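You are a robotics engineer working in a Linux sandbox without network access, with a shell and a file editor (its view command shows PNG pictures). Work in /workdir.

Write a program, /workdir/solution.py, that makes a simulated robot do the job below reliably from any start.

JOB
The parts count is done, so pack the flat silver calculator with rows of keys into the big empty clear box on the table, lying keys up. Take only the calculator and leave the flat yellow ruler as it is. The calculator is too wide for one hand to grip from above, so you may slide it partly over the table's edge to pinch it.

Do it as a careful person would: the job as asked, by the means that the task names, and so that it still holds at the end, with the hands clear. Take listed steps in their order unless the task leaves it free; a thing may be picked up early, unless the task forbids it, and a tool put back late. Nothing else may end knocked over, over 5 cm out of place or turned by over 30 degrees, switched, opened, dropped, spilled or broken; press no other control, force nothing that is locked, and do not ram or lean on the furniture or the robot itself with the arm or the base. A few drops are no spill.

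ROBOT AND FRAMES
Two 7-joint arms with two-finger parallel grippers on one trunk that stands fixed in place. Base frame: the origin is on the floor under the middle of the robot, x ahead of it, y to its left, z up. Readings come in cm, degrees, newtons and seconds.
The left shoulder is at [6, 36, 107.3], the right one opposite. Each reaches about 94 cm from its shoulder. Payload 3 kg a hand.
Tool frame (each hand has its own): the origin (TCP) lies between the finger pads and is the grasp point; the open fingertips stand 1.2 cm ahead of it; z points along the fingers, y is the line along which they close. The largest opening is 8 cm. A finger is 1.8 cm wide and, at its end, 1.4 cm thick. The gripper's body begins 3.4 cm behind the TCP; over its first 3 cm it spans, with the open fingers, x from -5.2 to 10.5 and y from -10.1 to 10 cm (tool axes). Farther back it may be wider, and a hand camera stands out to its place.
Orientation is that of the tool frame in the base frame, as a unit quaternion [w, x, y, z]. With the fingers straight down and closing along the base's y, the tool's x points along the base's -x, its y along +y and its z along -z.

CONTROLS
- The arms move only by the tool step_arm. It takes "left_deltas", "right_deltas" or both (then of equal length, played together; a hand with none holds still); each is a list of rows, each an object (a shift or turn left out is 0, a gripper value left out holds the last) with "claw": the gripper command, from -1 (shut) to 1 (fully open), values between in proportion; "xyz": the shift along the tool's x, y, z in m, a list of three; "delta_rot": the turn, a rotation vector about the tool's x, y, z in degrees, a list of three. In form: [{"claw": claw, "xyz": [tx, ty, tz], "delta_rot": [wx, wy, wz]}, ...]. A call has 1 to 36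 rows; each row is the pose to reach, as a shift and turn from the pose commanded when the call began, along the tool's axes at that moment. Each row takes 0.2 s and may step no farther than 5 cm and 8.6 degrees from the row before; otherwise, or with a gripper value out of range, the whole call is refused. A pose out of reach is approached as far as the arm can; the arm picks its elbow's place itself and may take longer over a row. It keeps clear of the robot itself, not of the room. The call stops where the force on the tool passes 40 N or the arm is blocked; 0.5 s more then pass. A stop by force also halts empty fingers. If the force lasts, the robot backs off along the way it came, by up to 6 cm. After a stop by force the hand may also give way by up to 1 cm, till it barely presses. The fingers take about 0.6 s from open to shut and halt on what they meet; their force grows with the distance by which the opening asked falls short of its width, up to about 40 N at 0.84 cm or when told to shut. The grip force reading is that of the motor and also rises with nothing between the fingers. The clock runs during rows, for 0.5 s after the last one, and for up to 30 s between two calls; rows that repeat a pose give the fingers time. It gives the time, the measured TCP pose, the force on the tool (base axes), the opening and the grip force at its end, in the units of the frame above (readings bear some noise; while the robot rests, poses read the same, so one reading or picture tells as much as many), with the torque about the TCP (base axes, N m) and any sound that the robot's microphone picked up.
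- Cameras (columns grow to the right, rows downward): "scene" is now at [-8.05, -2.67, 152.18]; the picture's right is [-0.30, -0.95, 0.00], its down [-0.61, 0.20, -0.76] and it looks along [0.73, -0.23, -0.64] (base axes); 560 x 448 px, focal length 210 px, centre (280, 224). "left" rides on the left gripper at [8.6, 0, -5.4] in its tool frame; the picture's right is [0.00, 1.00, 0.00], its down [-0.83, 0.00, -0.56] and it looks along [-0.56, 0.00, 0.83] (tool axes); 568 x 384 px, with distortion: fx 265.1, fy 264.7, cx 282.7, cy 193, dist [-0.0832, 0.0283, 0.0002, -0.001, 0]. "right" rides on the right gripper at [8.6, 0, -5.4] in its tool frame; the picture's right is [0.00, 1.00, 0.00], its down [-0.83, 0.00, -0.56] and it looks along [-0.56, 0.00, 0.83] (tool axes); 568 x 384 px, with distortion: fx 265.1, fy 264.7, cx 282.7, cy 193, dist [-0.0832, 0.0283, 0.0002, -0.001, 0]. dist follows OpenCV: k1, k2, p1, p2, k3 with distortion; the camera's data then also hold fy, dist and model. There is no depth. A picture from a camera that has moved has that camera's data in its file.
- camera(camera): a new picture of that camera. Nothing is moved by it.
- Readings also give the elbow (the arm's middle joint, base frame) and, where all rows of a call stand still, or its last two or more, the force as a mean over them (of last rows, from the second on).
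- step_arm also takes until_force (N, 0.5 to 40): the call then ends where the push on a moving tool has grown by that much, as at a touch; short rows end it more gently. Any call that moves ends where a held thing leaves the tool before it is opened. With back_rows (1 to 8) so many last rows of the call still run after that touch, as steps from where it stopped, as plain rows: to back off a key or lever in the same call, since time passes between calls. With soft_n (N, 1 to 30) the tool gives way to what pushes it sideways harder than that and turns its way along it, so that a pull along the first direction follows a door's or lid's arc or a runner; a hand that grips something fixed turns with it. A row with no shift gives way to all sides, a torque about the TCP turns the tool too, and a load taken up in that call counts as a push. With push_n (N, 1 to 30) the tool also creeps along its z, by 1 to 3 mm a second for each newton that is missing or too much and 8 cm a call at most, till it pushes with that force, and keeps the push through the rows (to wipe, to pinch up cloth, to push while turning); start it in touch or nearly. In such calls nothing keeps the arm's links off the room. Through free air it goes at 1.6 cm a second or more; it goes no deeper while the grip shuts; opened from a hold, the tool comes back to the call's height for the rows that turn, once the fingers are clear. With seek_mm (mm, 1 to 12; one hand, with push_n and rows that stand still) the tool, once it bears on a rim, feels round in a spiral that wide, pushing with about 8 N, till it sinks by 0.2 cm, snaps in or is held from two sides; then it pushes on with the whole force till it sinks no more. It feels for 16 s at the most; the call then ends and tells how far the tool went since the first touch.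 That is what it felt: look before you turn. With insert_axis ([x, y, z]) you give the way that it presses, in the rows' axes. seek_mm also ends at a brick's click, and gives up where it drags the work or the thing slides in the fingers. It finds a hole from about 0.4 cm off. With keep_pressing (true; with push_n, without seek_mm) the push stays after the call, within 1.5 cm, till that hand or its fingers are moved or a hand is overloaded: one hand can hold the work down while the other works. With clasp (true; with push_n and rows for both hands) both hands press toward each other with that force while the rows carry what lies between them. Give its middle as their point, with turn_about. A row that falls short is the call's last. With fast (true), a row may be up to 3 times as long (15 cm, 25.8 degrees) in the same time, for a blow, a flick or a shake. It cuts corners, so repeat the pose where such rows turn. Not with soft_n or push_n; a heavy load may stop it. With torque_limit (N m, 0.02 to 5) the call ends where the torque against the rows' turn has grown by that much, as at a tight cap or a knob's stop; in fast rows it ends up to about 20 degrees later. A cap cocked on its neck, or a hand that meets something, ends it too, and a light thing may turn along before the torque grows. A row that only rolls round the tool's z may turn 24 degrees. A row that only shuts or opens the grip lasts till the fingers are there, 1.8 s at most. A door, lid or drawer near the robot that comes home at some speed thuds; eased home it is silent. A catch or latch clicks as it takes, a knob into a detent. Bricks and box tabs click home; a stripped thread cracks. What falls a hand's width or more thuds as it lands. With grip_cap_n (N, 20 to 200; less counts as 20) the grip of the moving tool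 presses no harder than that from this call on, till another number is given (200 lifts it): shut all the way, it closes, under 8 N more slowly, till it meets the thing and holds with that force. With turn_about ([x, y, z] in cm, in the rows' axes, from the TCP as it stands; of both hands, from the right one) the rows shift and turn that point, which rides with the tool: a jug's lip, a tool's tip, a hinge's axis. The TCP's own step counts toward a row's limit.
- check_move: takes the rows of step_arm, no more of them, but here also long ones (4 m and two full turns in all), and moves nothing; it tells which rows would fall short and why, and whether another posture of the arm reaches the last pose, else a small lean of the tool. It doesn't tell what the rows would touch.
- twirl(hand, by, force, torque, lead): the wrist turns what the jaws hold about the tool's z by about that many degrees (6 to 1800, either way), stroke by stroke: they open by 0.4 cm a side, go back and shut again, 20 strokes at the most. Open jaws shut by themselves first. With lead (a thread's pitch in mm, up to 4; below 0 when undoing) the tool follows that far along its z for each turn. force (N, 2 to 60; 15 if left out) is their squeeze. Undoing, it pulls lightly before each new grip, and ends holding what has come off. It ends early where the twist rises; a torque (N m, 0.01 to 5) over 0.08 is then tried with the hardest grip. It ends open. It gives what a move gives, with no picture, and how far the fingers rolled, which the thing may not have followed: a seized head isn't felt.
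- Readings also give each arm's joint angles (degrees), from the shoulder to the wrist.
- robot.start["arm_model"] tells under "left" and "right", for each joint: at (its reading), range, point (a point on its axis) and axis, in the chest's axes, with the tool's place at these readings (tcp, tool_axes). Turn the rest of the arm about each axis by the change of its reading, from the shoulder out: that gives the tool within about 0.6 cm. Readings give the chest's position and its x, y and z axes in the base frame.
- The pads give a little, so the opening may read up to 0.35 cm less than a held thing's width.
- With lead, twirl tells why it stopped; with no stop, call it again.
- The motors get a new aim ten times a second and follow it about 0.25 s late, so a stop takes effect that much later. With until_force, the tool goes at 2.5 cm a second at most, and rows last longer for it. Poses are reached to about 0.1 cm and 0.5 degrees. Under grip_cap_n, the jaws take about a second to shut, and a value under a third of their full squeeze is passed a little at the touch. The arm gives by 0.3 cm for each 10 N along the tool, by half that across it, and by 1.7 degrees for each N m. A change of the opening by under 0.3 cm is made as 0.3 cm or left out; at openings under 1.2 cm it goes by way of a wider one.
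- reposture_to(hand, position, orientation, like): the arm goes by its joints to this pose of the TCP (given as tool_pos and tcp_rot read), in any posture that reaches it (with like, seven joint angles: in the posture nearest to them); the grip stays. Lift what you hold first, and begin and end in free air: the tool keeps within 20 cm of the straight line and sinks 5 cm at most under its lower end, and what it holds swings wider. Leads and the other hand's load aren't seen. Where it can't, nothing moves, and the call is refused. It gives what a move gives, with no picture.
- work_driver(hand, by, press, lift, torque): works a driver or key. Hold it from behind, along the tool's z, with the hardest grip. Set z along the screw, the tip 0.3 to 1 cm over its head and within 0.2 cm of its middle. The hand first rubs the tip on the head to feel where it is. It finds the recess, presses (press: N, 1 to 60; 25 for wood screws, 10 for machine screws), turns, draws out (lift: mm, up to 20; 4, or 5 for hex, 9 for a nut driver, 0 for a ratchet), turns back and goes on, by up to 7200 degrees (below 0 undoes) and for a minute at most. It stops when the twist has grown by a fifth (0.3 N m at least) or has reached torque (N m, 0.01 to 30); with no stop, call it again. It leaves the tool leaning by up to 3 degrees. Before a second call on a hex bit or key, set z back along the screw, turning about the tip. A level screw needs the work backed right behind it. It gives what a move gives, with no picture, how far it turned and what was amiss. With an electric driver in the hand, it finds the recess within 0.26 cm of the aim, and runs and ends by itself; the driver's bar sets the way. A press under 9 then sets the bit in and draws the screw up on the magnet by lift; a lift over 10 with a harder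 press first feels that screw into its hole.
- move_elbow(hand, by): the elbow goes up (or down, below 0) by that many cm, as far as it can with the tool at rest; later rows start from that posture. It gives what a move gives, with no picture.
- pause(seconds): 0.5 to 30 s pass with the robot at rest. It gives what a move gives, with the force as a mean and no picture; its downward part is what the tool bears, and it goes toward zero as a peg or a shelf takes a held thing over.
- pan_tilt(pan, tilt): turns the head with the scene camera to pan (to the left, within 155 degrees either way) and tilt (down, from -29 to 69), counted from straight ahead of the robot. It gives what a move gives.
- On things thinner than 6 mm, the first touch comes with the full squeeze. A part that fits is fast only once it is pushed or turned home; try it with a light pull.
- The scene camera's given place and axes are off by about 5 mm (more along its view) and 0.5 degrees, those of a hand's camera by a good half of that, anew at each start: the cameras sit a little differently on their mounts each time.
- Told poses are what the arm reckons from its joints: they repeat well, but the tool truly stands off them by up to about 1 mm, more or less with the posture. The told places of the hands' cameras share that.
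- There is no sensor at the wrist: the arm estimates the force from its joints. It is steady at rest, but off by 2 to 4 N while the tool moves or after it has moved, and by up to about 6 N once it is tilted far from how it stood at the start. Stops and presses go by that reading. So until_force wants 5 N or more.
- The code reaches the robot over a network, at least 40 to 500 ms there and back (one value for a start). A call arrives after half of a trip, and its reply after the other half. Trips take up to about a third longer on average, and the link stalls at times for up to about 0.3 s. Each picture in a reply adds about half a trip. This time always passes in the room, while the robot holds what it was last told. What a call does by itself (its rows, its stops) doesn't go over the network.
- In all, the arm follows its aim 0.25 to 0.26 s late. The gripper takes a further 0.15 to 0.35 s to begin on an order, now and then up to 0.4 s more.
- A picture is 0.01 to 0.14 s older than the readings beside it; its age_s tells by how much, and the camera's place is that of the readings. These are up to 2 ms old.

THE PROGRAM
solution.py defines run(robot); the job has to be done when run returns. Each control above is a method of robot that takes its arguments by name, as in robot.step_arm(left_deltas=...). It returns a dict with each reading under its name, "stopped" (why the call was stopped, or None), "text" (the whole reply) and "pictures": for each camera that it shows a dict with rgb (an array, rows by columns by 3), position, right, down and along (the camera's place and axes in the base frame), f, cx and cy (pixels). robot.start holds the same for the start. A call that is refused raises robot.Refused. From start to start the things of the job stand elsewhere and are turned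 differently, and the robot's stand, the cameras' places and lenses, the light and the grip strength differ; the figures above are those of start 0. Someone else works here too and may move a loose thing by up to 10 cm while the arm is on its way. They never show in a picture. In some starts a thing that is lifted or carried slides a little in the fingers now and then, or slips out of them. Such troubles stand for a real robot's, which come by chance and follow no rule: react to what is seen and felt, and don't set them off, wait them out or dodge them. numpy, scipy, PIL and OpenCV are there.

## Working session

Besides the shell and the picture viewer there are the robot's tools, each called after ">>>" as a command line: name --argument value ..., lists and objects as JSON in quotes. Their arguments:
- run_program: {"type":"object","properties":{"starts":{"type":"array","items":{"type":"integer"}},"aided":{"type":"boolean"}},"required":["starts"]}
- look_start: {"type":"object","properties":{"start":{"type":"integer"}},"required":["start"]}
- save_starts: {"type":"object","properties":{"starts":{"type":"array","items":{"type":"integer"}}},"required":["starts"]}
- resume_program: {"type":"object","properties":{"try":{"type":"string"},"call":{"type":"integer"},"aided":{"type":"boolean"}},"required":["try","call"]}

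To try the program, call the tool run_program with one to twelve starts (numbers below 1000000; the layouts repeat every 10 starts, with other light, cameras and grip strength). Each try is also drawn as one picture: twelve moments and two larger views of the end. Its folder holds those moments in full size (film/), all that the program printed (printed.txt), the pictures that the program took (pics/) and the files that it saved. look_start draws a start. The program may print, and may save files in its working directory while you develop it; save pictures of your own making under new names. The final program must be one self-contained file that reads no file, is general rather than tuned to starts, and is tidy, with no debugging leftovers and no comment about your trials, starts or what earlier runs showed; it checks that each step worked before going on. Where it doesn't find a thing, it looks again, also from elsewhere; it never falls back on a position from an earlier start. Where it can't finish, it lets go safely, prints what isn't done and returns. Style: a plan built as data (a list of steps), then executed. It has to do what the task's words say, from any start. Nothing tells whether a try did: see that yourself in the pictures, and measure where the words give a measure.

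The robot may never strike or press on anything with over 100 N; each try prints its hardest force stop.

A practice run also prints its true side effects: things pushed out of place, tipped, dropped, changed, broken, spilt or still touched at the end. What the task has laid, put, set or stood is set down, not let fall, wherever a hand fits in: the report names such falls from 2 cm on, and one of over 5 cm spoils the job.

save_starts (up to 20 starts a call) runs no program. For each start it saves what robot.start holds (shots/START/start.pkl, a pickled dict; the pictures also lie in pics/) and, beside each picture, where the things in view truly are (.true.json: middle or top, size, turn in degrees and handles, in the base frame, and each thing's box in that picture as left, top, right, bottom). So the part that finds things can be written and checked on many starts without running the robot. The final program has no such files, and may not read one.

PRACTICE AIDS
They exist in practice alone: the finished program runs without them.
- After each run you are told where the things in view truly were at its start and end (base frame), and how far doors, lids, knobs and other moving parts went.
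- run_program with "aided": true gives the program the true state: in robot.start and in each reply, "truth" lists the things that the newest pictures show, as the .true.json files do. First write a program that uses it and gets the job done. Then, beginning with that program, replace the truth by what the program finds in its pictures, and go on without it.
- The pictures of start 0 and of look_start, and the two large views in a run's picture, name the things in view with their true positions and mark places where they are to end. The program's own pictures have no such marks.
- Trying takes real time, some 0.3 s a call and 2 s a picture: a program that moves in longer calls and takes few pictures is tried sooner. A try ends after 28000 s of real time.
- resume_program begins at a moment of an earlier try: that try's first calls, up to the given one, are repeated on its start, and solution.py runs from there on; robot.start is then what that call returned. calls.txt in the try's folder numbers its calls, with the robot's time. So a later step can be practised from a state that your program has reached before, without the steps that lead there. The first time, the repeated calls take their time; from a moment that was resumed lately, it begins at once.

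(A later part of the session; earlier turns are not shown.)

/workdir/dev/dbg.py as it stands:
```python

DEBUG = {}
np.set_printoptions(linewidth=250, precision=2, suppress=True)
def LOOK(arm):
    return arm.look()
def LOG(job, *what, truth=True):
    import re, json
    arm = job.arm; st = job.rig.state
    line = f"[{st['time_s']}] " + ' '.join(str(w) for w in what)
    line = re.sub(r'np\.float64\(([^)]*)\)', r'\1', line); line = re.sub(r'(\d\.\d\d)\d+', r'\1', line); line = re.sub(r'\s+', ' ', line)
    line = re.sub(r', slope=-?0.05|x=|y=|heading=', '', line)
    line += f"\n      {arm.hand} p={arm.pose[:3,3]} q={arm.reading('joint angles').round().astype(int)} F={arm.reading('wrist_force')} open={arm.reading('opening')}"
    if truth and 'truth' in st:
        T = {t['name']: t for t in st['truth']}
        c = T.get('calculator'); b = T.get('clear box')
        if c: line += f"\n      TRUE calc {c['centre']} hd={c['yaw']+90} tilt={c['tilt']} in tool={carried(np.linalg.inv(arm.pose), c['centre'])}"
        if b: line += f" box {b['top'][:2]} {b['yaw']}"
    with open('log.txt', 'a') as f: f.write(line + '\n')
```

```bash
cd /workdir/dev; ls; wc -l p*.py dbg.py; cat p0_head.py p1_vision.py
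```

```text
common.py
dbg.py
e1.py
e2.py
e3.py
e4.py
e5.py
e6.py
face.py
feas.py
kin.py
lg.sh
lib.py
lib2.py
m.png
m0.png
m2.png
m4.png
m6.png
m8.png
mk.sh
mont.py
p0_head.py
p1_vision.py
p2_arm.py
p3_plan.py
p4_job.py
rim.py
summ.py
tb.py
tops.png
tops.py
tp.py
tplot.py
tq.py
tv.py
  181 p0_head.py
  265 p1_vision.py
  169 p2_arm.py
  231 p3_plan.py
  225 p4_job.py
   18 dbg.py
 1089 total
"""Pack the calculator into the clear box, keys up.

One hand slides the calculator partly over the table's edge, pinches the free
end, stands the far end on the box's floor and lowers the near end on its lower
finger. Lengths are in cm and angles in degrees, in the robot's base frame.
"""
from dataclasses import dataclass, replace
from itertools import product

import cv2
import numpy as np
from scipy.ndimage import gaussian_filter1d
from scipy.optimize import minimize
from scipy.spatial.transform import Rotation

# The things of the job.
TABLE_Z = 75.0                      # first guess, corrected by touch
LENGTH, WIDTH, THICK = 14.5, 10.0, 1.6
SLOPE = 0.058                       # the calculator thickens toward its display
BLOCK = np.array(list(product((-8.0, 8.0), (-5.8, 5.8), (-0.5, 2.3))))  # round the calculator, with room to spare
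BOX_INNER = np.array([11.7, 6.2])   # half sizes: the hollow,
BOX_LIP = np.array([12.65, 7.1])    # the middle of the rim,
BOX_OUTER = np.array([12.9, 7.4])   # and its outside
BOX_FLOOR, BOX_RIM = 0.4, 5.5       # above the table

# The hand, in its tool frame.
TIP = 1.2                           # fingertips ahead of the TCP
PALM = 3.4                          # body behind the TCP
WIDE_OPEN = 8.0
FINGER = ((-0.25, 1.5), (1.8, 1.5), (3.0, -2.0), (3.0, -PALM), (-0.25, -PALM))  # y and z, from its pad
HAND_CAMERA_AT = np.array([8.6, 0.0, -5.4])
HAND_CAMERA_AXES = np.array([[0, 1, 0], [-0.829, 0, -0.559], [-0.559, 0, 0.829]]).T

# How the job is done.
OVERHANG = 4.6                      # of the calculator over the table's edge
BITE = 2.2                          # from its free end to the TCP
PRESS_AT = 5.9                      # from its middle to the fingers that slide it
PRESS_FORCE = 12.0
PRESS_OPENING = 7.0
CARRY_HEIGHT = 9.0                  # of the calculator's lowest edge over the table

UP = np.array([0.0, 0.0, 1.0])
ACROSS = np.array([0.0, 1.0, 0.0])
SIDE = {"left": 1, "right": -1}


# ---------------------------------------------------------------- geometry

def unit(heading):
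    return np.array([np.cos(np.radians(heading)), np.sin(np.radians(heading)), 0.0])


def wrap(angle, period=360):
    return (angle + period / 2) % period - period / 2


def spin(axis, angle):
    """Rotation matrix about a unit axis."""
    x, y, z = axis
    k = np.array([[0, -z, y], [z, 0, -x], [-y, x, 0]])
    return np.eye(3) + np.sin(np.radians(angle)) * k + (1 - np.cos(np.radians(angle))) * k @ k


def rotvec(matrix):
    return Rotation.from_matrix(matrix).as_rotvec(degrees=True)


def at_height(point, z):
    return np.array([point[0], point[1], z])


def frame(origin=(0, 0, 0), axes=np.eye(3)):
    matrix = np.eye(4)
    matrix[:3, :3], matrix[:3, 3] = axes, origin
    return matrix


def carried(pose, points):
    """Points given in a frame, as seen from outside it."""
    return np.asarray(points, float) @ pose[:3, :3].T + pose[:3, 3]


def raised(pose, height):
    return frame(height * UP) @ pose


def between(first, last, share):
    turn = Rotation.from_rotvec(share * rotvec(first[:3, :3].T @ last[:3, :3]), degrees=True)
    return frame(first[:3, 3] + share * (last[:3, 3] - first[:3, 3]), first[:3, :3] @ turn.as_matrix())


def apart(first, last):
    """The distance and the angle between two poses."""
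    return (np.linalg.norm(last[:3, 3] - first[:3, 3]),
            np.linalg.norm(rotvec(first[:3, :3].T @ last[:3, :3])))


def subdivide(poses, cm, degrees):
    """Poses after the first one, evenly spaced along the way through all of them."""
    legs = [max(*np.divide(apart(a, b), (cm, degrees)), 1e-6) for a, b in zip(poses, poses[1:])]
    marks = np.concatenate([[0.0], np.cumsum(legs)])
    path = []
    for mark in np.linspace(0, marks[-1], int(np.ceil(marks[-1])) + 1)[1:]:
        leg = min(np.searchsorted(marks, mark) - 1, len(legs) - 1)
        path.append(between(poses[leg], poses[leg + 1], (mark - marks[leg]) / legs[leg]))
    return path


def fingers_down(point, heading):
    """The hand's camera rides behind the fingers and looks along the heading."""
    return frame(point, spin(UP, heading) @ np.diag([-1.0, 1.0, -1.0]))


def camera_pose(eye, target, heading):
    """The tool pose that aims its camera at a target, the picture's top toward the heading."""
    along = np.subtract(target, eye) / np.linalg.norm(np.subtract(target, eye))
    right = np.cross(along, unit(heading))
    right /= np.linalg.norm(right)
    axes = np.column_stack([right, np.cross(along, right), along]) @ HAND_CAMERA_AXES.T
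    axes = Rotation.from_matrix(axes).as_matrix()
    return frame(eye - axes @ HAND_CAMERA_AT, axes)


def rectangle(half, corner=0.0, step=0.5):
    """Points along the straight parts of a rectangle's sides, and their outward normals."""
    points, normals = [], []
    for axis, sign in product((0, 1), (1, -1)):
        span = half[1 - axis] - corner
        for along in np.linspace(-span, span, int(2 * span / step) + 1):
            point, normal = np.zeros(3), np.zeros(3)
            point[axis], point[1 - axis], normal[axis] = sign * half[axis], along, sign
            points.append(point)
            normals.append(normal)
    return np.array(points), np.array(normals)


@dataclass
class Place:
    """A frame on the table: its origin and the heading of its x axis."""
    x: float
    y: float
    heading: float

    def frame(self, z):
        return frame((self.x, self.y, z), spin(UP, self.heading))

    def point(self, local):
        return np.asarray(local, float) @ spin(UP, self.heading).T + [self.x, self.y, 0.0]

    def local(self, point):
        return (np.asarray(point, float) - [self.x, self.y, 0.0]) @ spin(UP, self.heading)

    def moved(self, x, y, heading):
        return replace(self, x=x, y=y, heading=heading)

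    def reversed(self):
        """The same oblong, counted from its other end."""
        return replace(self, heading=self.heading + 180)

    def facing(self, heading):
        return self if abs(wrap(self.heading - heading)) <= 90 else self.reversed()

    def distance(self, other):
        return float(np.hypot(self.x - other.x, self.y - other.y))

    def depth(self, points):
        """For the table's corner: how far points lie inside both edges."""
        return self.local(points)[..., :2].min(axis=-1)



@dataclass
class Wedge(Place):
    """The calculator: its frame has the origin under its middle and x along its length."""
    slope: float = SLOPE

    def top(self, x):
        return THICK + self.slope * x

    def reversed(self):
        return Wedge(self.x, self.y, self.heading + 180, -self.slope)

# ------------------------------------------------------------------ vision

class Shot:
    """A picture that can be read at points of the room."""

    def __init__(self, picture):
        self.rgb = picture["rgb"].astype(np.float32)
        self.eye = np.asarray(picture["position"], float)
        self.axes = np.array([picture[name] for name in ("right", "down", "along")], float).T
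        self.focal = np.array([picture["f"], picture.get("fy", picture["f"])])
        self.centre = np.array([picture["cx"], picture["cy"]])
        self.lens = picture.get("dist", np.zeros(5))
        self.clear = np.ones(self.rgb.shape[:2], np.float32)

    def hide(self, corners):
        """Leave out what lies behind a convex body."""
        cv2.fillConvexPoly(self.clear, cv2.convexHull(self.pixels(corners).astype(np.int32)), 0.0)

    def pixels(self, points):
        rays = (points - self.eye) @ self.axes
        depth = np.maximum(rays[..., 2], 1e-3)
        x, y = rays[..., 0] / depth, rays[..., 1] / depth
        r2 = np.minimum(x * x + y * y, 4.0)
        k1, k2, p1, p2, k3 = self.lens
        gain = 1 + r2 * (k1 + r2 * (k2 + r2 * k3))
        bent = np.stack([x * gain + 2 * p1 * x * y + p2 * (r2 + 2 * x * x),
                         y * gain + 2 * p2 * x * y + p1 * (r2 + 2 * y * y)], axis=-1)
        return np.clip(bent * self.focal + self.centre, -1e4, 1e4).astype(np.float32)

    def read(self, points):
        """Colours at a two-dimensional array of points, and which of them are in view."""
        pixels = self.pixels(points)
        colours = cv2.remap(self.rgb, pixels, None, cv2.INTER_LINEAR)
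        return colours, cv2.remap(self.clear, pixels, None, cv2.INTER_LINEAR) > 0.99


def grid(place, radius, z, cell):
    """A square of points at height z; its rows run along the place's x axis, its columns along y."""
    ticks = np.arange(-radius, radius + cell / 2, cell)
    x, y = np.meshgrid(ticks, ticks, indexing="ij")
    return place.point(np.stack([x, y, np.full_like(x, z)], axis=-1))


def change(profile, step):
    """How steeply the colour changes along each profile."""
    return np.linalg.norm(gaussian_filter1d(profile, 0.15 / step, axis=1, order=1), axis=2) / step


def ridge(profile, step):
    """How far each sample stands out as a narrow bright line."""
    return -gaussian_filter1d(profile.mean(axis=2), 0.3 / step, axis=1, order=2) / step ** 2


def fit_outline(shot, outline, guess, response, spans, step=0.04):
    """Move an outline, given as a function of three numbers, onto the picture's edges.

    Returns the numbers and, for each point of the outline, whether it was in
    view and whether it lies on an edge.
    """
    guess = np.array(guess, float)
    for span in spans:
        points, normals = outline(*guess)
        offsets = np.arange(-span - 0.6, span + 0.6, step)
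        colours, visible = shot.read(points[:, None] + offsets[:, None] * normals[:, None])
        near = np.abs(offsets) <= span
        strength = response(colours, step)[:, near]
        seen = visible.all(axis=1)
        if seen.sum() < 12:
            return guess, seen, np.zeros_like(seen)
        shift, peak = offsets[near][strength.argmax(axis=1)], strength.max(axis=1)
        trust = seen * np.clip(peak / max(np.median(peak[seen]), 1e-6), 0, 1) ** 2
        slopes = np.stack([((outline(*(guess + 0.01 * way))[0] - points) * normals).sum(axis=1) / 0.01
                           for way in np.eye(3)], axis=1).clip(-3, 3)
        move = np.zeros(3)
        for scale in (span, span / 2, 0.2, 0.15):
            weight = trust / (1 + ((shift - slopes @ move) / scale) ** 2) ** 2
            normal = slopes.T @ (weight[:, None] * slopes) + np.diag([0.05, 0.05, 0.001])
            move = np.linalg.solve(normal, slopes.T @ (weight * shift))
        guess += move
    return guess, seen, (trust > 0.1) & (np.abs(shift - slopes @ move) < 0.25)


def calculator_face(cell, border):
    """A drawing of the calculator from above, its display toward the last rows."""
    fine = 0.025
    along, across = np.meshgrid(*[np.arange(-n * cell / 2, n * cell / 2 - fine / 2, fine) + fine / 2
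                                  for n in (2 * round((size / 2 + border) / cell) + 1
                                            for size in (LENGTH, WIDTH))], indexing="ij")
    patches = [(0, 0, LENGTH, WIDTH, (185, 185, 188)), (4.28, 0, 1.9, 7.6, (160, 175, 150)),
               (6.28, -2.15, 0.75, 3.3, (40, 35, 40))]
    colours = {(0, 0): (160, 55, 45), (4, 2): (60, 95, 165)}
    patches += [(1.22 - 1.69 * row, 3.17 - 2.11 * column, 1.25, 1.65,
                 colours.get((row, column), (200, 200, 203))) for row in range(5) for column in range(4)]
    face = np.full(along.shape + (3,), 65, np.float32)
    for x, y, length, width, colour in patches:
        face[(np.abs(along - x) < length / 2) & (np.abs(across - y) < width / 2)] = colour
    return cv2.resize(face, None, fx=fine / cell, fy=fine / cell, interpolation=cv2.INTER_AREA)


def pattern(image, visible, cell):
    """The key-sized patches of a picture, without lettering and shading; colour counts more than brightness."""
    image = np.log(cv2.morphologyEx(image, cv2.MORPH_CLOSE, np.ones((3, 3), np.uint8)) + 20)
    image -= 0.5 * image.mean(axis=2, keepdims=True)
    weight = visible.astype(np.float32)
    fine, coarse = (cv2.GaussianBlur(image * weight[..., None], (0, 0), size / cell)[visible]
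                    / cv2.GaussianBlur(weight, (0, 0), size / cell)[visible, None] for size in (0.2, 1.2))
    return (fine - coarse).ravel()


def fit_calculator(shot, guess, table_z, cell=0.2):
    """Refine the calculator's place by the pattern of its face; None if the picture doesn't bear it out."""
    drawing = calculator_face(cell, -0.5)
    ticks = [(np.arange(count) - count // 2) * cell * np.sign(guess.slope) for count in drawing.shape[:2]]
    x, y = np.meshgrid(*ticks, indexing="ij")
    face = np.stack([x, y, table_z + guess.top(x)], axis=-1)

    def mismatch(numbers):
        view, visible = shot.read(guess.moved(*numbers).point(face))
        if visible.mean() < 0.25:
            return 0.0
        return -np.corrcoef(pattern(view, visible, cell), pattern(drawing, visible, cell))[0, 1]

    nearby = np.array([guess.x, guess.y, guess.heading]) + list(product(*[np.linspace(-1.4, 1.4, 5)] * 2, (-4, 4)))
    simplex = min(nearby, key=mismatch) + [(0, 0, 0), (0.4, 0, 0), (0, 0.4, 0), (0, 0, 4)]
    best = minimize(mismatch, simplex[0], method="Nelder-Mead",
                    options={"initial_simplex": simplex, "xatol": 0.02, "fatol": 1e-3})
    DEBUG['fit'] = round(-float(best.fun), 2)
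    return guess.moved(*best.x) if -best.fun > 0.55 else None


def find_calculator(shot, around, radius, table_z, cell=0.25):
    """Search for the calculator's face; the heading found points to its display."""
    framed, inner = calculator_face(cell, 0.75), calculator_face(cell, -0.5)
    inset = (np.array(framed.shape[:2]) - inner.shape[:2]) // 2
    best, guess = 0.0, None
    for heading in range(0, 180, 5):
        points = grid(Place(around.x, around.y, heading), radius + 8, table_z + THICK, cell)
        view, _ = shot.read(points)
        for half_turn, order in ((0, 1), (180, -1)):
            whole, face = (cv2.matchTemplate(view, np.ascontiguousarray(part[::order, ::order]),
                                             cv2.TM_CCOEFF_NORMED) for part in (framed, inner))
            face = face[inset[0]:-inset[0], inset[1]:-inset[1]]
            score = 0.25 * whole + 0.75 * np.minimum(whole, face)
            row, column = np.unravel_index(score.argmax(), score.shape)
            if score[row, column] > best:
                middle = points[row + framed.shape[0] // 2, column + framed.shape[1] // 2]
                best, guess = score[row, column], Wedge(middle[0], middle[1], heading + half_turn)
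    DEBUG['calc'] = best
    return fit_calculator(shot, guess, table_z) if best > 0.55 else None


def fit_box(shot, guess, table_z, spans=(1.0, 0.6, 0.4)):
    """Refine the box's place by its rim; None if the picture doesn't bear it out."""
    sides, ways = rectangle(BOX_LIP, corner=1.8)
    sides[:, 2] = table_z + BOX_RIM - 0.1

    def outline(x, y, heading):
        return Place(x, y, heading).point(sides), ways @ spin(UP, heading).T

    found, seen, good = fit_outline(shot, outline, (guess.x, guess.y, guess.heading), ridge, spans)
    on_ends, on_sides = (good[ways[:, axis] != 0].sum() for axis in (0, 1))
    DEBUG['boxfit'] = (int(on_ends), int(on_sides), int(seen.sum()))
    if on_ends < 8 or on_sides < 20 or good.sum() < 0.55 * seen.sum():
        return None
    return Place(*found)


def find_box(shot, around, radius, table_z, cell=0.25):
    """Search for four thin bright lines that have the size of the box's rim."""
    half = np.round((BOX_LIP) / cell).astype(int)
    best, guess = 0.0, None
    for heading in range(0, 180, 3):
        points = grid(Place(around.x, around.y, heading), radius + 13, table_z + BOX_RIM - 0.1, cell)
        view, visible = shot.read(points)
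        light = cv2.GaussianBlur(np.log(view.mean(axis=2) + 10), (0, 0), 0.8)
        sides = []
        for axis in (0, 1):
            beside = np.maximum(np.roll(light, 4, axis), np.roll(light, -4, axis))
            line = np.clip((light - beside) / 0.1, 0, 1) * visible
            wide, long = [3, 3], [1, 1]
            wide[axis], long[axis] = 1, 2 * (half[1 - axis] - 5) + 1
            line = cv2.blur(cv2.dilate(line, np.ones(wide[::-1], np.uint8)), tuple(long))
            sides += [np.roll(line, sign * half[axis], axis) for sign in (1, -1)]
        score = (0.75 * np.mean(sides, axis=0) + 0.25 * np.min(sides, axis=0))
        score = score[half[0]:-half[0], half[0]:-half[0]]
        row, column = np.unravel_index(score.argmax(), score.shape)
        if score[row, column] > best:
            middle = points[row + half[0], column + half[0]]
            best, guess = score[row, column], Place(middle[0], middle[1], heading)
    DEBUG['box'] = best
    return fit_box(shot, guess, table_z) if best > 0.55 else None


def table_colour(shot, calculator, table_z):
    """The colour of the bare top: the darker part of what lies round the calculator."""
    colours, visible = shot.read(grid(calculator, 16, table_z, 0.5))
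    colours = colours[visible]
    light = colours.mean(axis=1)
    return np.median(colours[light <= np.percentile(light, 45)], axis=0)


def looks_bare(colours, colour):
    ratio = np.log((cv2.blur(colours, (3, 3)) + 8) / (colour + 8))
    light = ratio.mean(axis=2)
    return (np.abs(light) < 0.42) & (np.abs(ratio - light[..., None]).max(axis=2) < 0.12)


def fit_table(shot, guess, table_z, spans=(1.0, 0.6, 0.4)):
    """Refine the table's corner by its two edges; None if the picture doesn't bear it out."""
    along = np.arange(2.0, 60.0, 0.5)[:, None]
    edges = np.vstack([along * [1, 0, 0], along * [0, 1, 0]]) + table_z * UP
    ways = np.repeat([[0.0, -1, 0], [-1, 0, 0]], len(along), axis=0)

    def outline(x, y, heading):
        return Place(x, y, heading).point(edges), ways @ spin(UP, heading).T

    found, seen, good = fit_outline(shot, outline, (guess.x, guess.y, guess.heading), change, spans)
    seen, good = seen.reshape(2, -1).sum(axis=1), good.reshape(2, -1).sum(axis=1)
    DEBUG['tablefit'] = good, seen
    return Place(*found) if (good >= np.maximum(25, 0.5 * seen)).all() else None


def find_table(shot, calculator, table_z, cell=0.5):
    """The corner nearest the robot: the top fills the first quadrant of the frame found."""
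    colour = table_colour(shot, calculator, table_z)
    radius, ahead = 50, 15
    behind = int((radius - ahead - 1) / cell)
    best, guess = 0.0, None
    for heading in np.arange(-80.0, -9.0, 1.0):
        middle = Place(calculator.x, calculator.y, heading).point((ahead, ahead, 0))
        points = grid(Place(middle[0], middle[1], heading), radius, table_z, cell)
        view, visible = shot.read(points)
        bare, light = looks_bare(view, colour), np.log(view + 10)
        lengths = []
        for axis in (0, 1):
            step = np.linalg.norm(np.roll(light, 1, axis) - np.roll(light, -1, axis), axis=2)
            edge = np.clip((step - 0.1) / 0.4, 0, 1) * (0.4 + 0.6 * np.roll(bare, -2, axis))
            edge *= np.roll(visible, 2, axis) & np.roll(visible, -2, axis) & ~np.roll(bare, 2, axis)
            lengths.append(np.flip(np.flip(edge, 1 - axis).cumsum(axis=1 - axis), 1 - axis))
        score = np.sqrt(lengths).sum(axis=0)[:behind, :behind]
        row, column = np.unravel_index(score.argmax(), score.shape)
        if score[row, column] > best:
            best, guess = score[row, column], Place(*points[row, column, :2], heading)
    return fit_table(shot, guess, table_z) if guess else None


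def find_clutter(shot, calculator, box, table, table_z, cell=0.5):
    """Where other things lie on the table, and where they would be at the height of the hand's body."""
    points = grid(calculator, 38, table_z, cell)
    view, visible = shot.read(points)
    colour = table_colour(shot, calculator, table_z)
    taken = ~looks_bare(view, colour) & (view.mean(axis=2) > colour.mean()) & visible
    taken = cv2.morphologyEx(taken.astype(np.uint8), cv2.MORPH_OPEN, np.ones((3, 3), np.uint8)) > 0
    points = points[taken & (table.depth(points) > 1.0)]

    def on_ray(height):
        return points + (shot.eye - points) * height / (shot.eye[2] - table_z)

    for place, half, top in ((calculator, (LENGTH / 2, WIDTH / 2), THICK), (box, BOX_OUTER, BOX_RIM)):
        for height in (0, top / 2, top):
            points = points[(np.abs(place.local(on_ray(height))[:, :2]) > np.add(half, 1.0)).any(axis=1)]
    low = np.vstack([on_ray(3.0), box.point(rectangle(BOX_OUTER)[0])])
    return low, on_ray(7.0)
```

```bash
cd /workdir/dev; cat p2_arm.py p3_plan.py
```

```text
# -------------------------------------------------------------------- arms

class Trouble(Exception):
    """A step did not come out as it should."""


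class Chain:
    """An arm's kinematics, to tell ahead which postures do the job."""
    STRETCHED = 30.0         # the elbow's reading at full reach
    ARM, HAND = 81.0, 21.0   # the most from shoulder to wrist, and from there to the TCP

    def __init__(self, start, hand):
        model = start["arm_model"][hand]
        chest = frame(start["chest position"], np.array(start["chest axes"]).T)
        self.rest = np.array(model["at"], float)
        self.low, self.high = np.array(model["range"], float).T
        self.low[3] = self.STRETCHED
        self.points = carried(chest, model["point"])
        self.axes = np.array(model["axis"]) @ chest[:3, :3].T
        self.axes /= np.linalg.norm(self.axes, axis=1, keepdims=True)
        self.tool = chest @ frame(model["tcp"], Rotation.from_matrix(np.array(model["tool_axes"]).T).as_matrix())

    def forward(self, joints):
        pose, points, axes = np.eye(4), [], []
        for point, axis, angle in zip(self.points, self.axes, joints - self.rest):
            points.append(carried(pose, point))
            axes.append(pose[:3, :3] @ axis)
            turn = spin(axis, angle)
            pose = pose @ frame(point - turn @ point, turn)
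        return pose @ self.tool, np.array(points), np.array(axes)

    def solve(self, pose, joints, rounds=30):
        """Joint angles for a pose, near the given ones and eased off their limits; or None."""
        for count in range(rounds):
            now, points, axes = self.forward(joints)
            error = np.concatenate([(pose - now)[:3, 3] / 30, np.radians(rotvec(pose[:3, :3] @ now[:3, :3].T))])
            easing = count < rounds // 3
            if not easing and np.linalg.norm(error) < 2e-3:
                return joints if points[3, 2] > self.points[0, 2] - 5 else None
            slopes = np.vstack([np.cross(axes, now[:3, 3] - points).T / 30, axes.T])
            inverse = slopes.T @ np.linalg.inv(slopes @ slopes.T + 1e-3 * np.eye(6))
            move = inverse @ error
            if easing:
                push = np.exp((self.low - joints) / 20) - np.exp((joints - self.high) / 20)
                move += (np.eye(7) - inverse @ slopes) @ push * 0.5
            joints = np.clip(joints + np.degrees(move) / max(1, np.abs(move).max() / 0.5), self.low, self.high)
        return None

    def room(self, joints):
        """The least angle that any joint has left."""
        return min((joints - self.low).min(), (self.high - joints).min())

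    def postures(self, pose):
        """Elbow-up postures for a pose, with the wrist turned in different ways."""
        if np.linalg.norm(carried(pose, (0, 0, -self.HAND)) - self.points[0]) > self.ARM:
            return []
        found = []
        for roll, twist in product((-130, 50), (-100, 0, 100)):
            joints = self.solve(pose, np.array([0, 40, 0, 110, twist, 60, roll], float), rounds=45)
            if joints is not None and all(np.abs(joints - other)[4:].max() > 50 for other in found):
                found.append(joints)
        return found

    def trace(self, joints, poses):
        """The least room at the joints along a way that begins in this posture; negative if it fails."""
        least = self.room(joints)
        for leg in zip([self.forward(joints)[0], *poses], poses):
            for pose in subdivide(leg, 12, 24):
                joints = self.solve(pose, joints, rounds=15)
                if joints is None:
                    return -1.0
                least = min(least, self.room(joints))
        return least


class Rig:
    """The robot's controls, with its latest readings."""

    def __init__(self, robot):
        self.robot, self.state = robot, dict(robot.start)
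        self.arms = {hand: Arm(self, hand) for hand in SIDE}

    def call(self, control, **arguments):
        try:
            reply = getattr(self.robot, control)(**arguments)
        except self.robot.Refused as refusal:
            raise Trouble(f"{control} was refused: {refusal}") from refusal
        self.state.update(reply)
        return reply


class Arm:
    def __init__(self, rig, hand):
        self.rig, self.hand = rig, hand
        self.chain = Chain(rig.state, hand)

    def reading(self, name):
        return np.array(self.rig.state[f"{self.hand}_{name}"], float)

    @property
    def pose(self):
        return frame(self.reading("tool_pos"), Rotation.from_quat(np.roll(self.reading("tcp_rot"), -1)).as_matrix())

    @property
    def opening(self):
        return float(self.reading("opening"))

    def look(self):
        """A new picture from the hand's camera, with the fingers left out."""
        shot = Shot(self.rig.call("camera", camera=self.hand)["pictures"][self.hand])
        for sign in (1, -1):
            shot.hide(carried(self.pose, [(x, sign * (self.opening / 2 + y), z) for x in (-1.3, 1.3) for y, z in FINGER]))
        return shot

    def rows(self, path, openings=None):
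        back = np.linalg.inv(self.pose)
        rows = [{"xyz": (step[:3, 3] / 100).tolist(), "delta_rot": rotvec(step[:3, :3]).tolist()}
                for step in (back @ pose for pose in path)]
        if openings is not None:
            for row, opening in zip(rows, np.broadcast_to(openings, len(rows))):
                row["claw"] = float(np.clip(opening / 4 - 1, -1, 1))
        return rows

    def play(self, path, openings=None, **options):
        """Run one call of rows; tells why it was stopped, or None."""
        return self.rig.call("step_arm", **{f"{self.hand}_deltas": self.rows(path, openings)}, **options)["stopped"]

    def move(self, *poses, opening=None, cm=4.0, degrees=7.0, within=1.5, **options):
        """Go through poses; a stop or a pose not reached is trouble."""
        path = subdivide([self.pose, *poses], cm, degrees)
        count = min(36, int(170 / degrees))
        for first in range(0, len(path), count):
            stopped = self.play(path[first:first + count], opening, **options)
            if stopped:
                raise Trouble(f"the {self.hand} arm was stopped: {stopped}")
        distance, angle = apart(self.pose, poses[-1])
        if distance > within or angle > 4 * within:
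            raise Trouble(f"the {self.hand} arm fell {distance:.1f} cm and {angle:.0f} degrees short")

    def touch(self, pose, force=6.0):
        """Creep toward a pose; tells whether something was met."""
        return bool(self.play(subdivide([self.pose, pose], 0.3, 2)[:36], until_force=force))

    def set_jaws(self, opening, rows=4):
        self.play([self.pose] * rows, opening)

    def swing(self, pose, joints=None, then=()):
        """Go to a pose by the joints, through free air: into the given posture, or the handiest for the poses then due."""
        now = self.reading("joint angles")
        if joints is None:
            options = self.chain.postures(pose)
            if not options:
                raise Trouble(f"the {self.hand} arm can't reach {pose[:3, 3].round()}")
            joints = max(options, key=lambda q: min(self.chain.trace(q, then), 25) - 0.01 * np.abs(q - now).sum())
        reply = self.rig.call("reposture_to", hand=self.hand, position=pose[:3, 3].tolist(), like=joints.tolist(),
                              orientation=np.roll(Rotation.from_matrix(pose[:3, :3]).as_quat(), 1).tolist())
        if reply["stopped"]:
            raise Trouble(f"the {self.hand} arm was stopped: {reply['stopped']}")

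    def rise(self, z):
        if self.pose[2, 3] < z - 1:
            self.move(raised(self.pose, z - self.pose[2, 3]), within=8)

    def park(self):
        home = fingers_down((42, 48 * SIDE[self.hand], 108), 0)
        if max(apart(self.pose, home)) > 3:
            self.swing(home)


# ---------------------------------------------------------------- planning
#
# From the slide on, the calculator's x axis points away from the hand that
# pinches it. A grip is the tool's pose in the calculator's frame. The way into
# the box is laid out in the box's frame: x toward its far wall, z from the table.

def pinch_axes(roll, skew):
    """Fingers level and `skew` off the x axis; roll (1 or -1) tells which finger is on top."""
    along = unit(roll * skew)
    return np.column_stack([np.cross(roll * UP, along), roll * UP, along])


def nominal_grip(calculator, roll, skew):
    """A pinch on the middle of the near end; a skewed hand can't take as deep a bite."""
    x = BITE - skew / 22 - LENGTH / 2
    return frame((x, 0, calculator.top(x) / 2), spin(ACROSS, -np.degrees(calculator.slope) / 2) @ pinch_axes(roll, skew))


def leaning(foot, z, tilt):
    """The calculator's pose with its far lower edge at (foot, 0, z) and its near end raised."""
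    return frame((foot, 0, z), spin(ACROSS, tilt)) @ frame((-LENGTH / 2, 0, 0))


RIM_POINTS = np.vstack([rectangle(half)[0] for half in (BOX_INNER, BOX_OUTER)]) + BOX_RIM * UP


def clears_rim(tool, opening, margin=0.6):
    """Whether the hand's body, its camera and its fingers keep off the box's rim."""
    gap = opening / 2
    blocks = [((-3.6, -10.1, -14), (3.6, 10.1, -PALM)), ((-5.2, -2.5, -14), (10.5, 2.5, -PALM)),
              ((-1, gap, -PALM), (1, gap + 2.6, TIP))]
    local = carried(np.linalg.inv(tool), RIM_POINTS)
    local[:, 1] = np.abs(local[:, 1])
    low, high = np.array(blocks).transpose(1, 0, 2)[:, :, None]
    return np.linalg.norm(np.maximum(np.maximum(low - local, local - high), 0), axis=2).min() >= margin


@dataclass
class Lowering:
    """How the calculator goes into the box, as tool poses in the box's frame."""
    hover: np.ndarray
    stand: np.ndarray
    way_down: list
    away: np.ndarray
    roughness: float  # the tilt at which its near edge leaves the finger, and more for a skid

    def landmarks(self):
        return [self.hover, raised(self.stand, -0.5), self.way_down[2], self.way_down[-3], self.way_down[-2], self.away]


@dataclass
class Style:
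    """A way into the box. The less gentle ones need less reach."""
    pitch: float      # of the fingers as they let go
    gap: float = 0.3  # from the far end to the wall as it is set on the floor
    short: float = 0  # of the wall it stays by this much, and may skid that far


STYLES = (Style(60), Style(54, gap=1.2), Style(46, gap=2.0), Style(46, gap=0, short=6))
SKEWS = (0, 15, 25)  # of the fingers against the calculator's length; they too save reach


def plan_lowering(grip, style, skew):
    """Stand the far end on the floor by the far wall, then let the near end down.

    The wall keeps the far end from skidding. With the jaws open the near edge
    rests on the lower finger, which sinks as deep as the rim allows and then
    draws back from under it.
    """
    axes = pinch_axes(np.sign(grip[2, 1]), skew)

    def against_wall(tilt, gap=0.0):
        return leaning(BOX_INNER[0] - style.short - gap - 0.85 * np.sin(np.radians(tilt)), BOX_FLOOR, tilt)

    def cradle(tilt, pitch, under):
        """The lower finger reaches by `under` past the near edge."""
        edge = frame(carried(against_wall(tilt), (-LENGTH / 2, 0, 0)), spin(ACROSS, pitch))
        return edge @ frame((under, 0, WIDE_OPEN / 2) - TIP * axes[:, 2], axes)

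    overlap = carried(grip, (0, 0, TIP))[0] + LENGTH / 2 - 0.7 * style.gap - 0.8
    for tilt in range(40, 66, 2):
        stand, resting = against_wall(tilt, style.gap) @ grip, tilt - 14
        if not clears_rim(raised(stand, -0.3), THICK):
            continue
        for end_tilt in range(12, resting + 1):
            way_down = [cradle(resting + share * (min(end_tilt + 3, resting) - resting), tilt + share * (style.pitch - tilt),
                               1.3 + (1 - share) * max(overlap - 1.3, 0)) for share in np.linspace(0, 1, 7)[1:]]
            way_down += [cradle(end_tilt, style.pitch, under) for under in (0.4, -0.8)]
            if all(clears_rim(pose, WIDE_OPEN) for pose in way_down):
                away = raised(way_down[-1], 6) @ frame((0, 0, -2))
                return Lowering(raised(stand, CARRY_HEIGHT - BOX_FLOOR), stand, way_down, away, end_tilt + 2 * style.short)
    return None


def edge_place(table, edge, along, slant):
    """Where the calculator overhangs the table's right (0) or left (1) edge, heading inward."""
    heading = table.heading + (90 if edge == 0 else 0) + slant
    crossing = table.point((along, 0, 0) if edge == 0 else (0, along, 0))
    return Place(*(crossing + (LENGTH / 2 - OVERHANG) * unit(heading))[:2], heading)


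def press_pose(calculator, table_z):
    """Both fingertips on top of the calculator, across its far end."""
    return fingers_down(calculator.point((PRESS_AT, 0, table_z + calculator.top(PRESS_AT) + TIP)), calculator.heading)


class SlidePlanner:
    """Rates slides by their length, by the table left under the calculator and by the room to other things.

    Points of the plane are complex numbers here.
    """
    CELL, HALF = 0.25, 60.0
    SHARES = np.linspace(0, 1, 19)
    BODY = rectangle((LENGTH / 2, WIDTH / 2), corner=0.3, step=1.8)[0] @ (1, 1j, 0)
    HAND = np.concatenate([rectangle((3.2, 10.2), step=2.0)[0] @ (1, 1j, 0) + PRESS_AT,
                           rectangle((7.8, 1.8), step=2.0)[0] @ (1, 1j, 0) + PRESS_AT - 2.7])

    def __init__(self, table, low, tall):
        self.table = table
        self.origin = complex(table.x, table.y - self.HALF) - 20
        self.low, self.tall = self._distances(low), self._distances(tall)

    def _cells(self, points):
        cells, last = (points - self.origin) / self.CELL + 0.5 + 0.5j, 2 * self.HALF / self.CELL - 1
        return cells.real.clip(0, last).astype(int), cells.imag.clip(0, last).astype(int)

    def _distances(self, points):
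        free = np.ones([int(2 * self.HALF / self.CELL)] * 2, np.uint8)
        free[self._cells(points @ (1, 1j, 0))] = 0
        return np.minimum(cv2.distanceTransform(free, cv2.DIST_L2, 5) * self.CELL, 10)

    def _depths(self, points):
        local = (points - complex(self.table.x, self.table.y)) * np.exp(-1j * np.radians(self.table.heading))
        return np.minimum(local.real, local.imag)

    def _costs(self, middles, headings):
        def swept(points):
            return middles[..., None] + np.exp(1j * np.radians(headings))[..., None] * points

        lacks = [(self.low[self._cells(swept(self.BODY))].min(axis=-1), 2.0),
                 (self.tall[self._cells(swept(self.HAND))].min(axis=-1), 2.5),
                 (self._depths(swept(PRESS_AT))[..., 0], 4.5),
                 (self._depths(middles), LENGTH / 2 - OVERHANG - 0.3)]
        risk = sum(np.maximum(wanted - found, 0) ** 2 for found, wanted in lacks)
        way = np.abs(np.diff(middles)).sum(axis=1) + np.abs(np.diff(headings)).sum(axis=1) / 10
        DEBUG['lacks'] = np.array([f.min(axis=1) for f, w in lacks] + [way]).T
        return 0.25 * way + 4 * risk.max(axis=1) + 12 * risk.mean(axis=1)

    def best(self, calculator, goal, either_end=True):
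        """The cost and the places of the cheapest curved slide."""
        ends = (calculator, calculator.reversed()) if either_end else (calculator,)
        ways = list(product(ends, range(-6, 7, 3), range(-6, 7, 3), (0.1, 0.3, 0.5, 0.7, 0.9)))
        start, share = complex(calculator.x, calculator.y), self.SHARES
        middles = np.array([start + share * (complex(goal.x, goal.y) - start) + 4 * share * (1 - share) * complex(x, y)
                            for _, x, y, _ in ways])
        headings = np.array([first.heading + wrap(goal.heading - first.heading) * np.interp(share, (0, 0.5, 1), (0, early, 1))
                             for first, _, _, early in ways])
        costs = self._costs(middles, headings)
        pick = costs.argmin()
        DEBUG['lacks'] = DEBUG['lacks'][pick]
        return costs[pick], [ways[pick][0].moved(middle.real, middle.imag, heading)
                             for middle, heading in zip(middles[pick], headings[pick])]


def approach_poses(pinch):
    """From free air beside the table down to the level of the calculator, short of its end."""
    ready = pinch @ frame((0, 0, -7))
    return [raised(ready, 23), ready]


def lift_poses(calculator, grip, table_z, tilt=44):
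    """Off the table, tilted up about the far edge till the hand's body is over the top, then up."""
    stages = [(1.5, 0), (1.8, tilt / 3), (2.1, 2 * tilt / 3), (2.5, tilt), (CARRY_HEIGHT, tilt)]
    return [calculator.frame(table_z) @ leaning(LENGTH / 2, z, angle) @ grip for z, angle in stages]


def reachable_lowering(chain, grip, skew, box, postures=None):
    """The gentlest lowering that an arm can follow, in the base frame; box is the box's frame."""
    for style in STYLES:
        lowering = plan_lowering(grip, style, skew)
        if lowering:
            way = [box @ pose for pose in lowering.landmarks()]
            if any(chain.trace(joints, way) > 5 for joints in postures or chain.postures(way[0])):
                return lowering
    return None


@dataclass
class Method:
    """Which hand pinches how, at which place on the table's edge, and from which end it enters the box."""
    hand: str
    roll: int
    skew: float
    goal: Place
    box_heading: float
    posture: np.ndarray
    cost: float


def choose_method(arms, calculator, box, table, planner, table_z):
    """The cheapest way that one arm can follow from the pinch to the release; None if there is none."""
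    slides = []
    for edge, slant in product((0, 1), (0, 22, -22)):
        rated = [planner.best(calculator, edge_place(table, edge, along, slant)) for along in range(8, 28, 3)]
        slides += [(cost + abs(slant) / 11, places[-1]) for cost, places in sorted(rated, key=lambda slide: slide[0])[:2]]
    candidates = []
    for (hand, arm), entry, roll, skew in product(arms.items(), (box, box.reversed()), (1, -1), SKEWS):
        heading = wrap(entry.heading)
        if abs(heading) < 125:
            lowering = reachable_lowering(arm.chain, nominal_grip(calculator, roll, skew), skew, entry.frame(table_z))
            if lowering:
                inside = [entry.frame(table_z) @ pose for pose in lowering.landmarks()]
                candidates += [(cost + lowering.roughness + skew / 2 + abs(heading - wrap(goal.heading)) / 30,
                                hand, roll, skew, goal, heading, inside) for cost, goal in slides]
    best = None
    for cost, hand, roll, skew, goal, heading, inside in sorted(candidates, key=lambda candidate: candidate[0]):
        if best and cost > best.cost:
            break
        grip = nominal_grip(goal, roll, skew)
        pinch = goal.frame(table_z) @ grip
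        if table.depth(carried(pinch, [(10.5, 0, -PALM), (-5.2, 0, -PALM)])).max() > -2:
            continue
        above, ready = approach_poses(pinch)
        for posture in arms[hand].chain.postures(above):
            room = arms[hand].chain.trace(posture, [ready, pinch, *lift_poses(goal, grip, table_z), *inside])
            total = cost + max(22 - room, 0) ** 2 / 16
            if room > 2 and (best is None or total < best.cost):
                best = Method(hand, roll, skew, goal, heading, posture, total)
                DEBUG['lowering'] = cost, room
    return best
```

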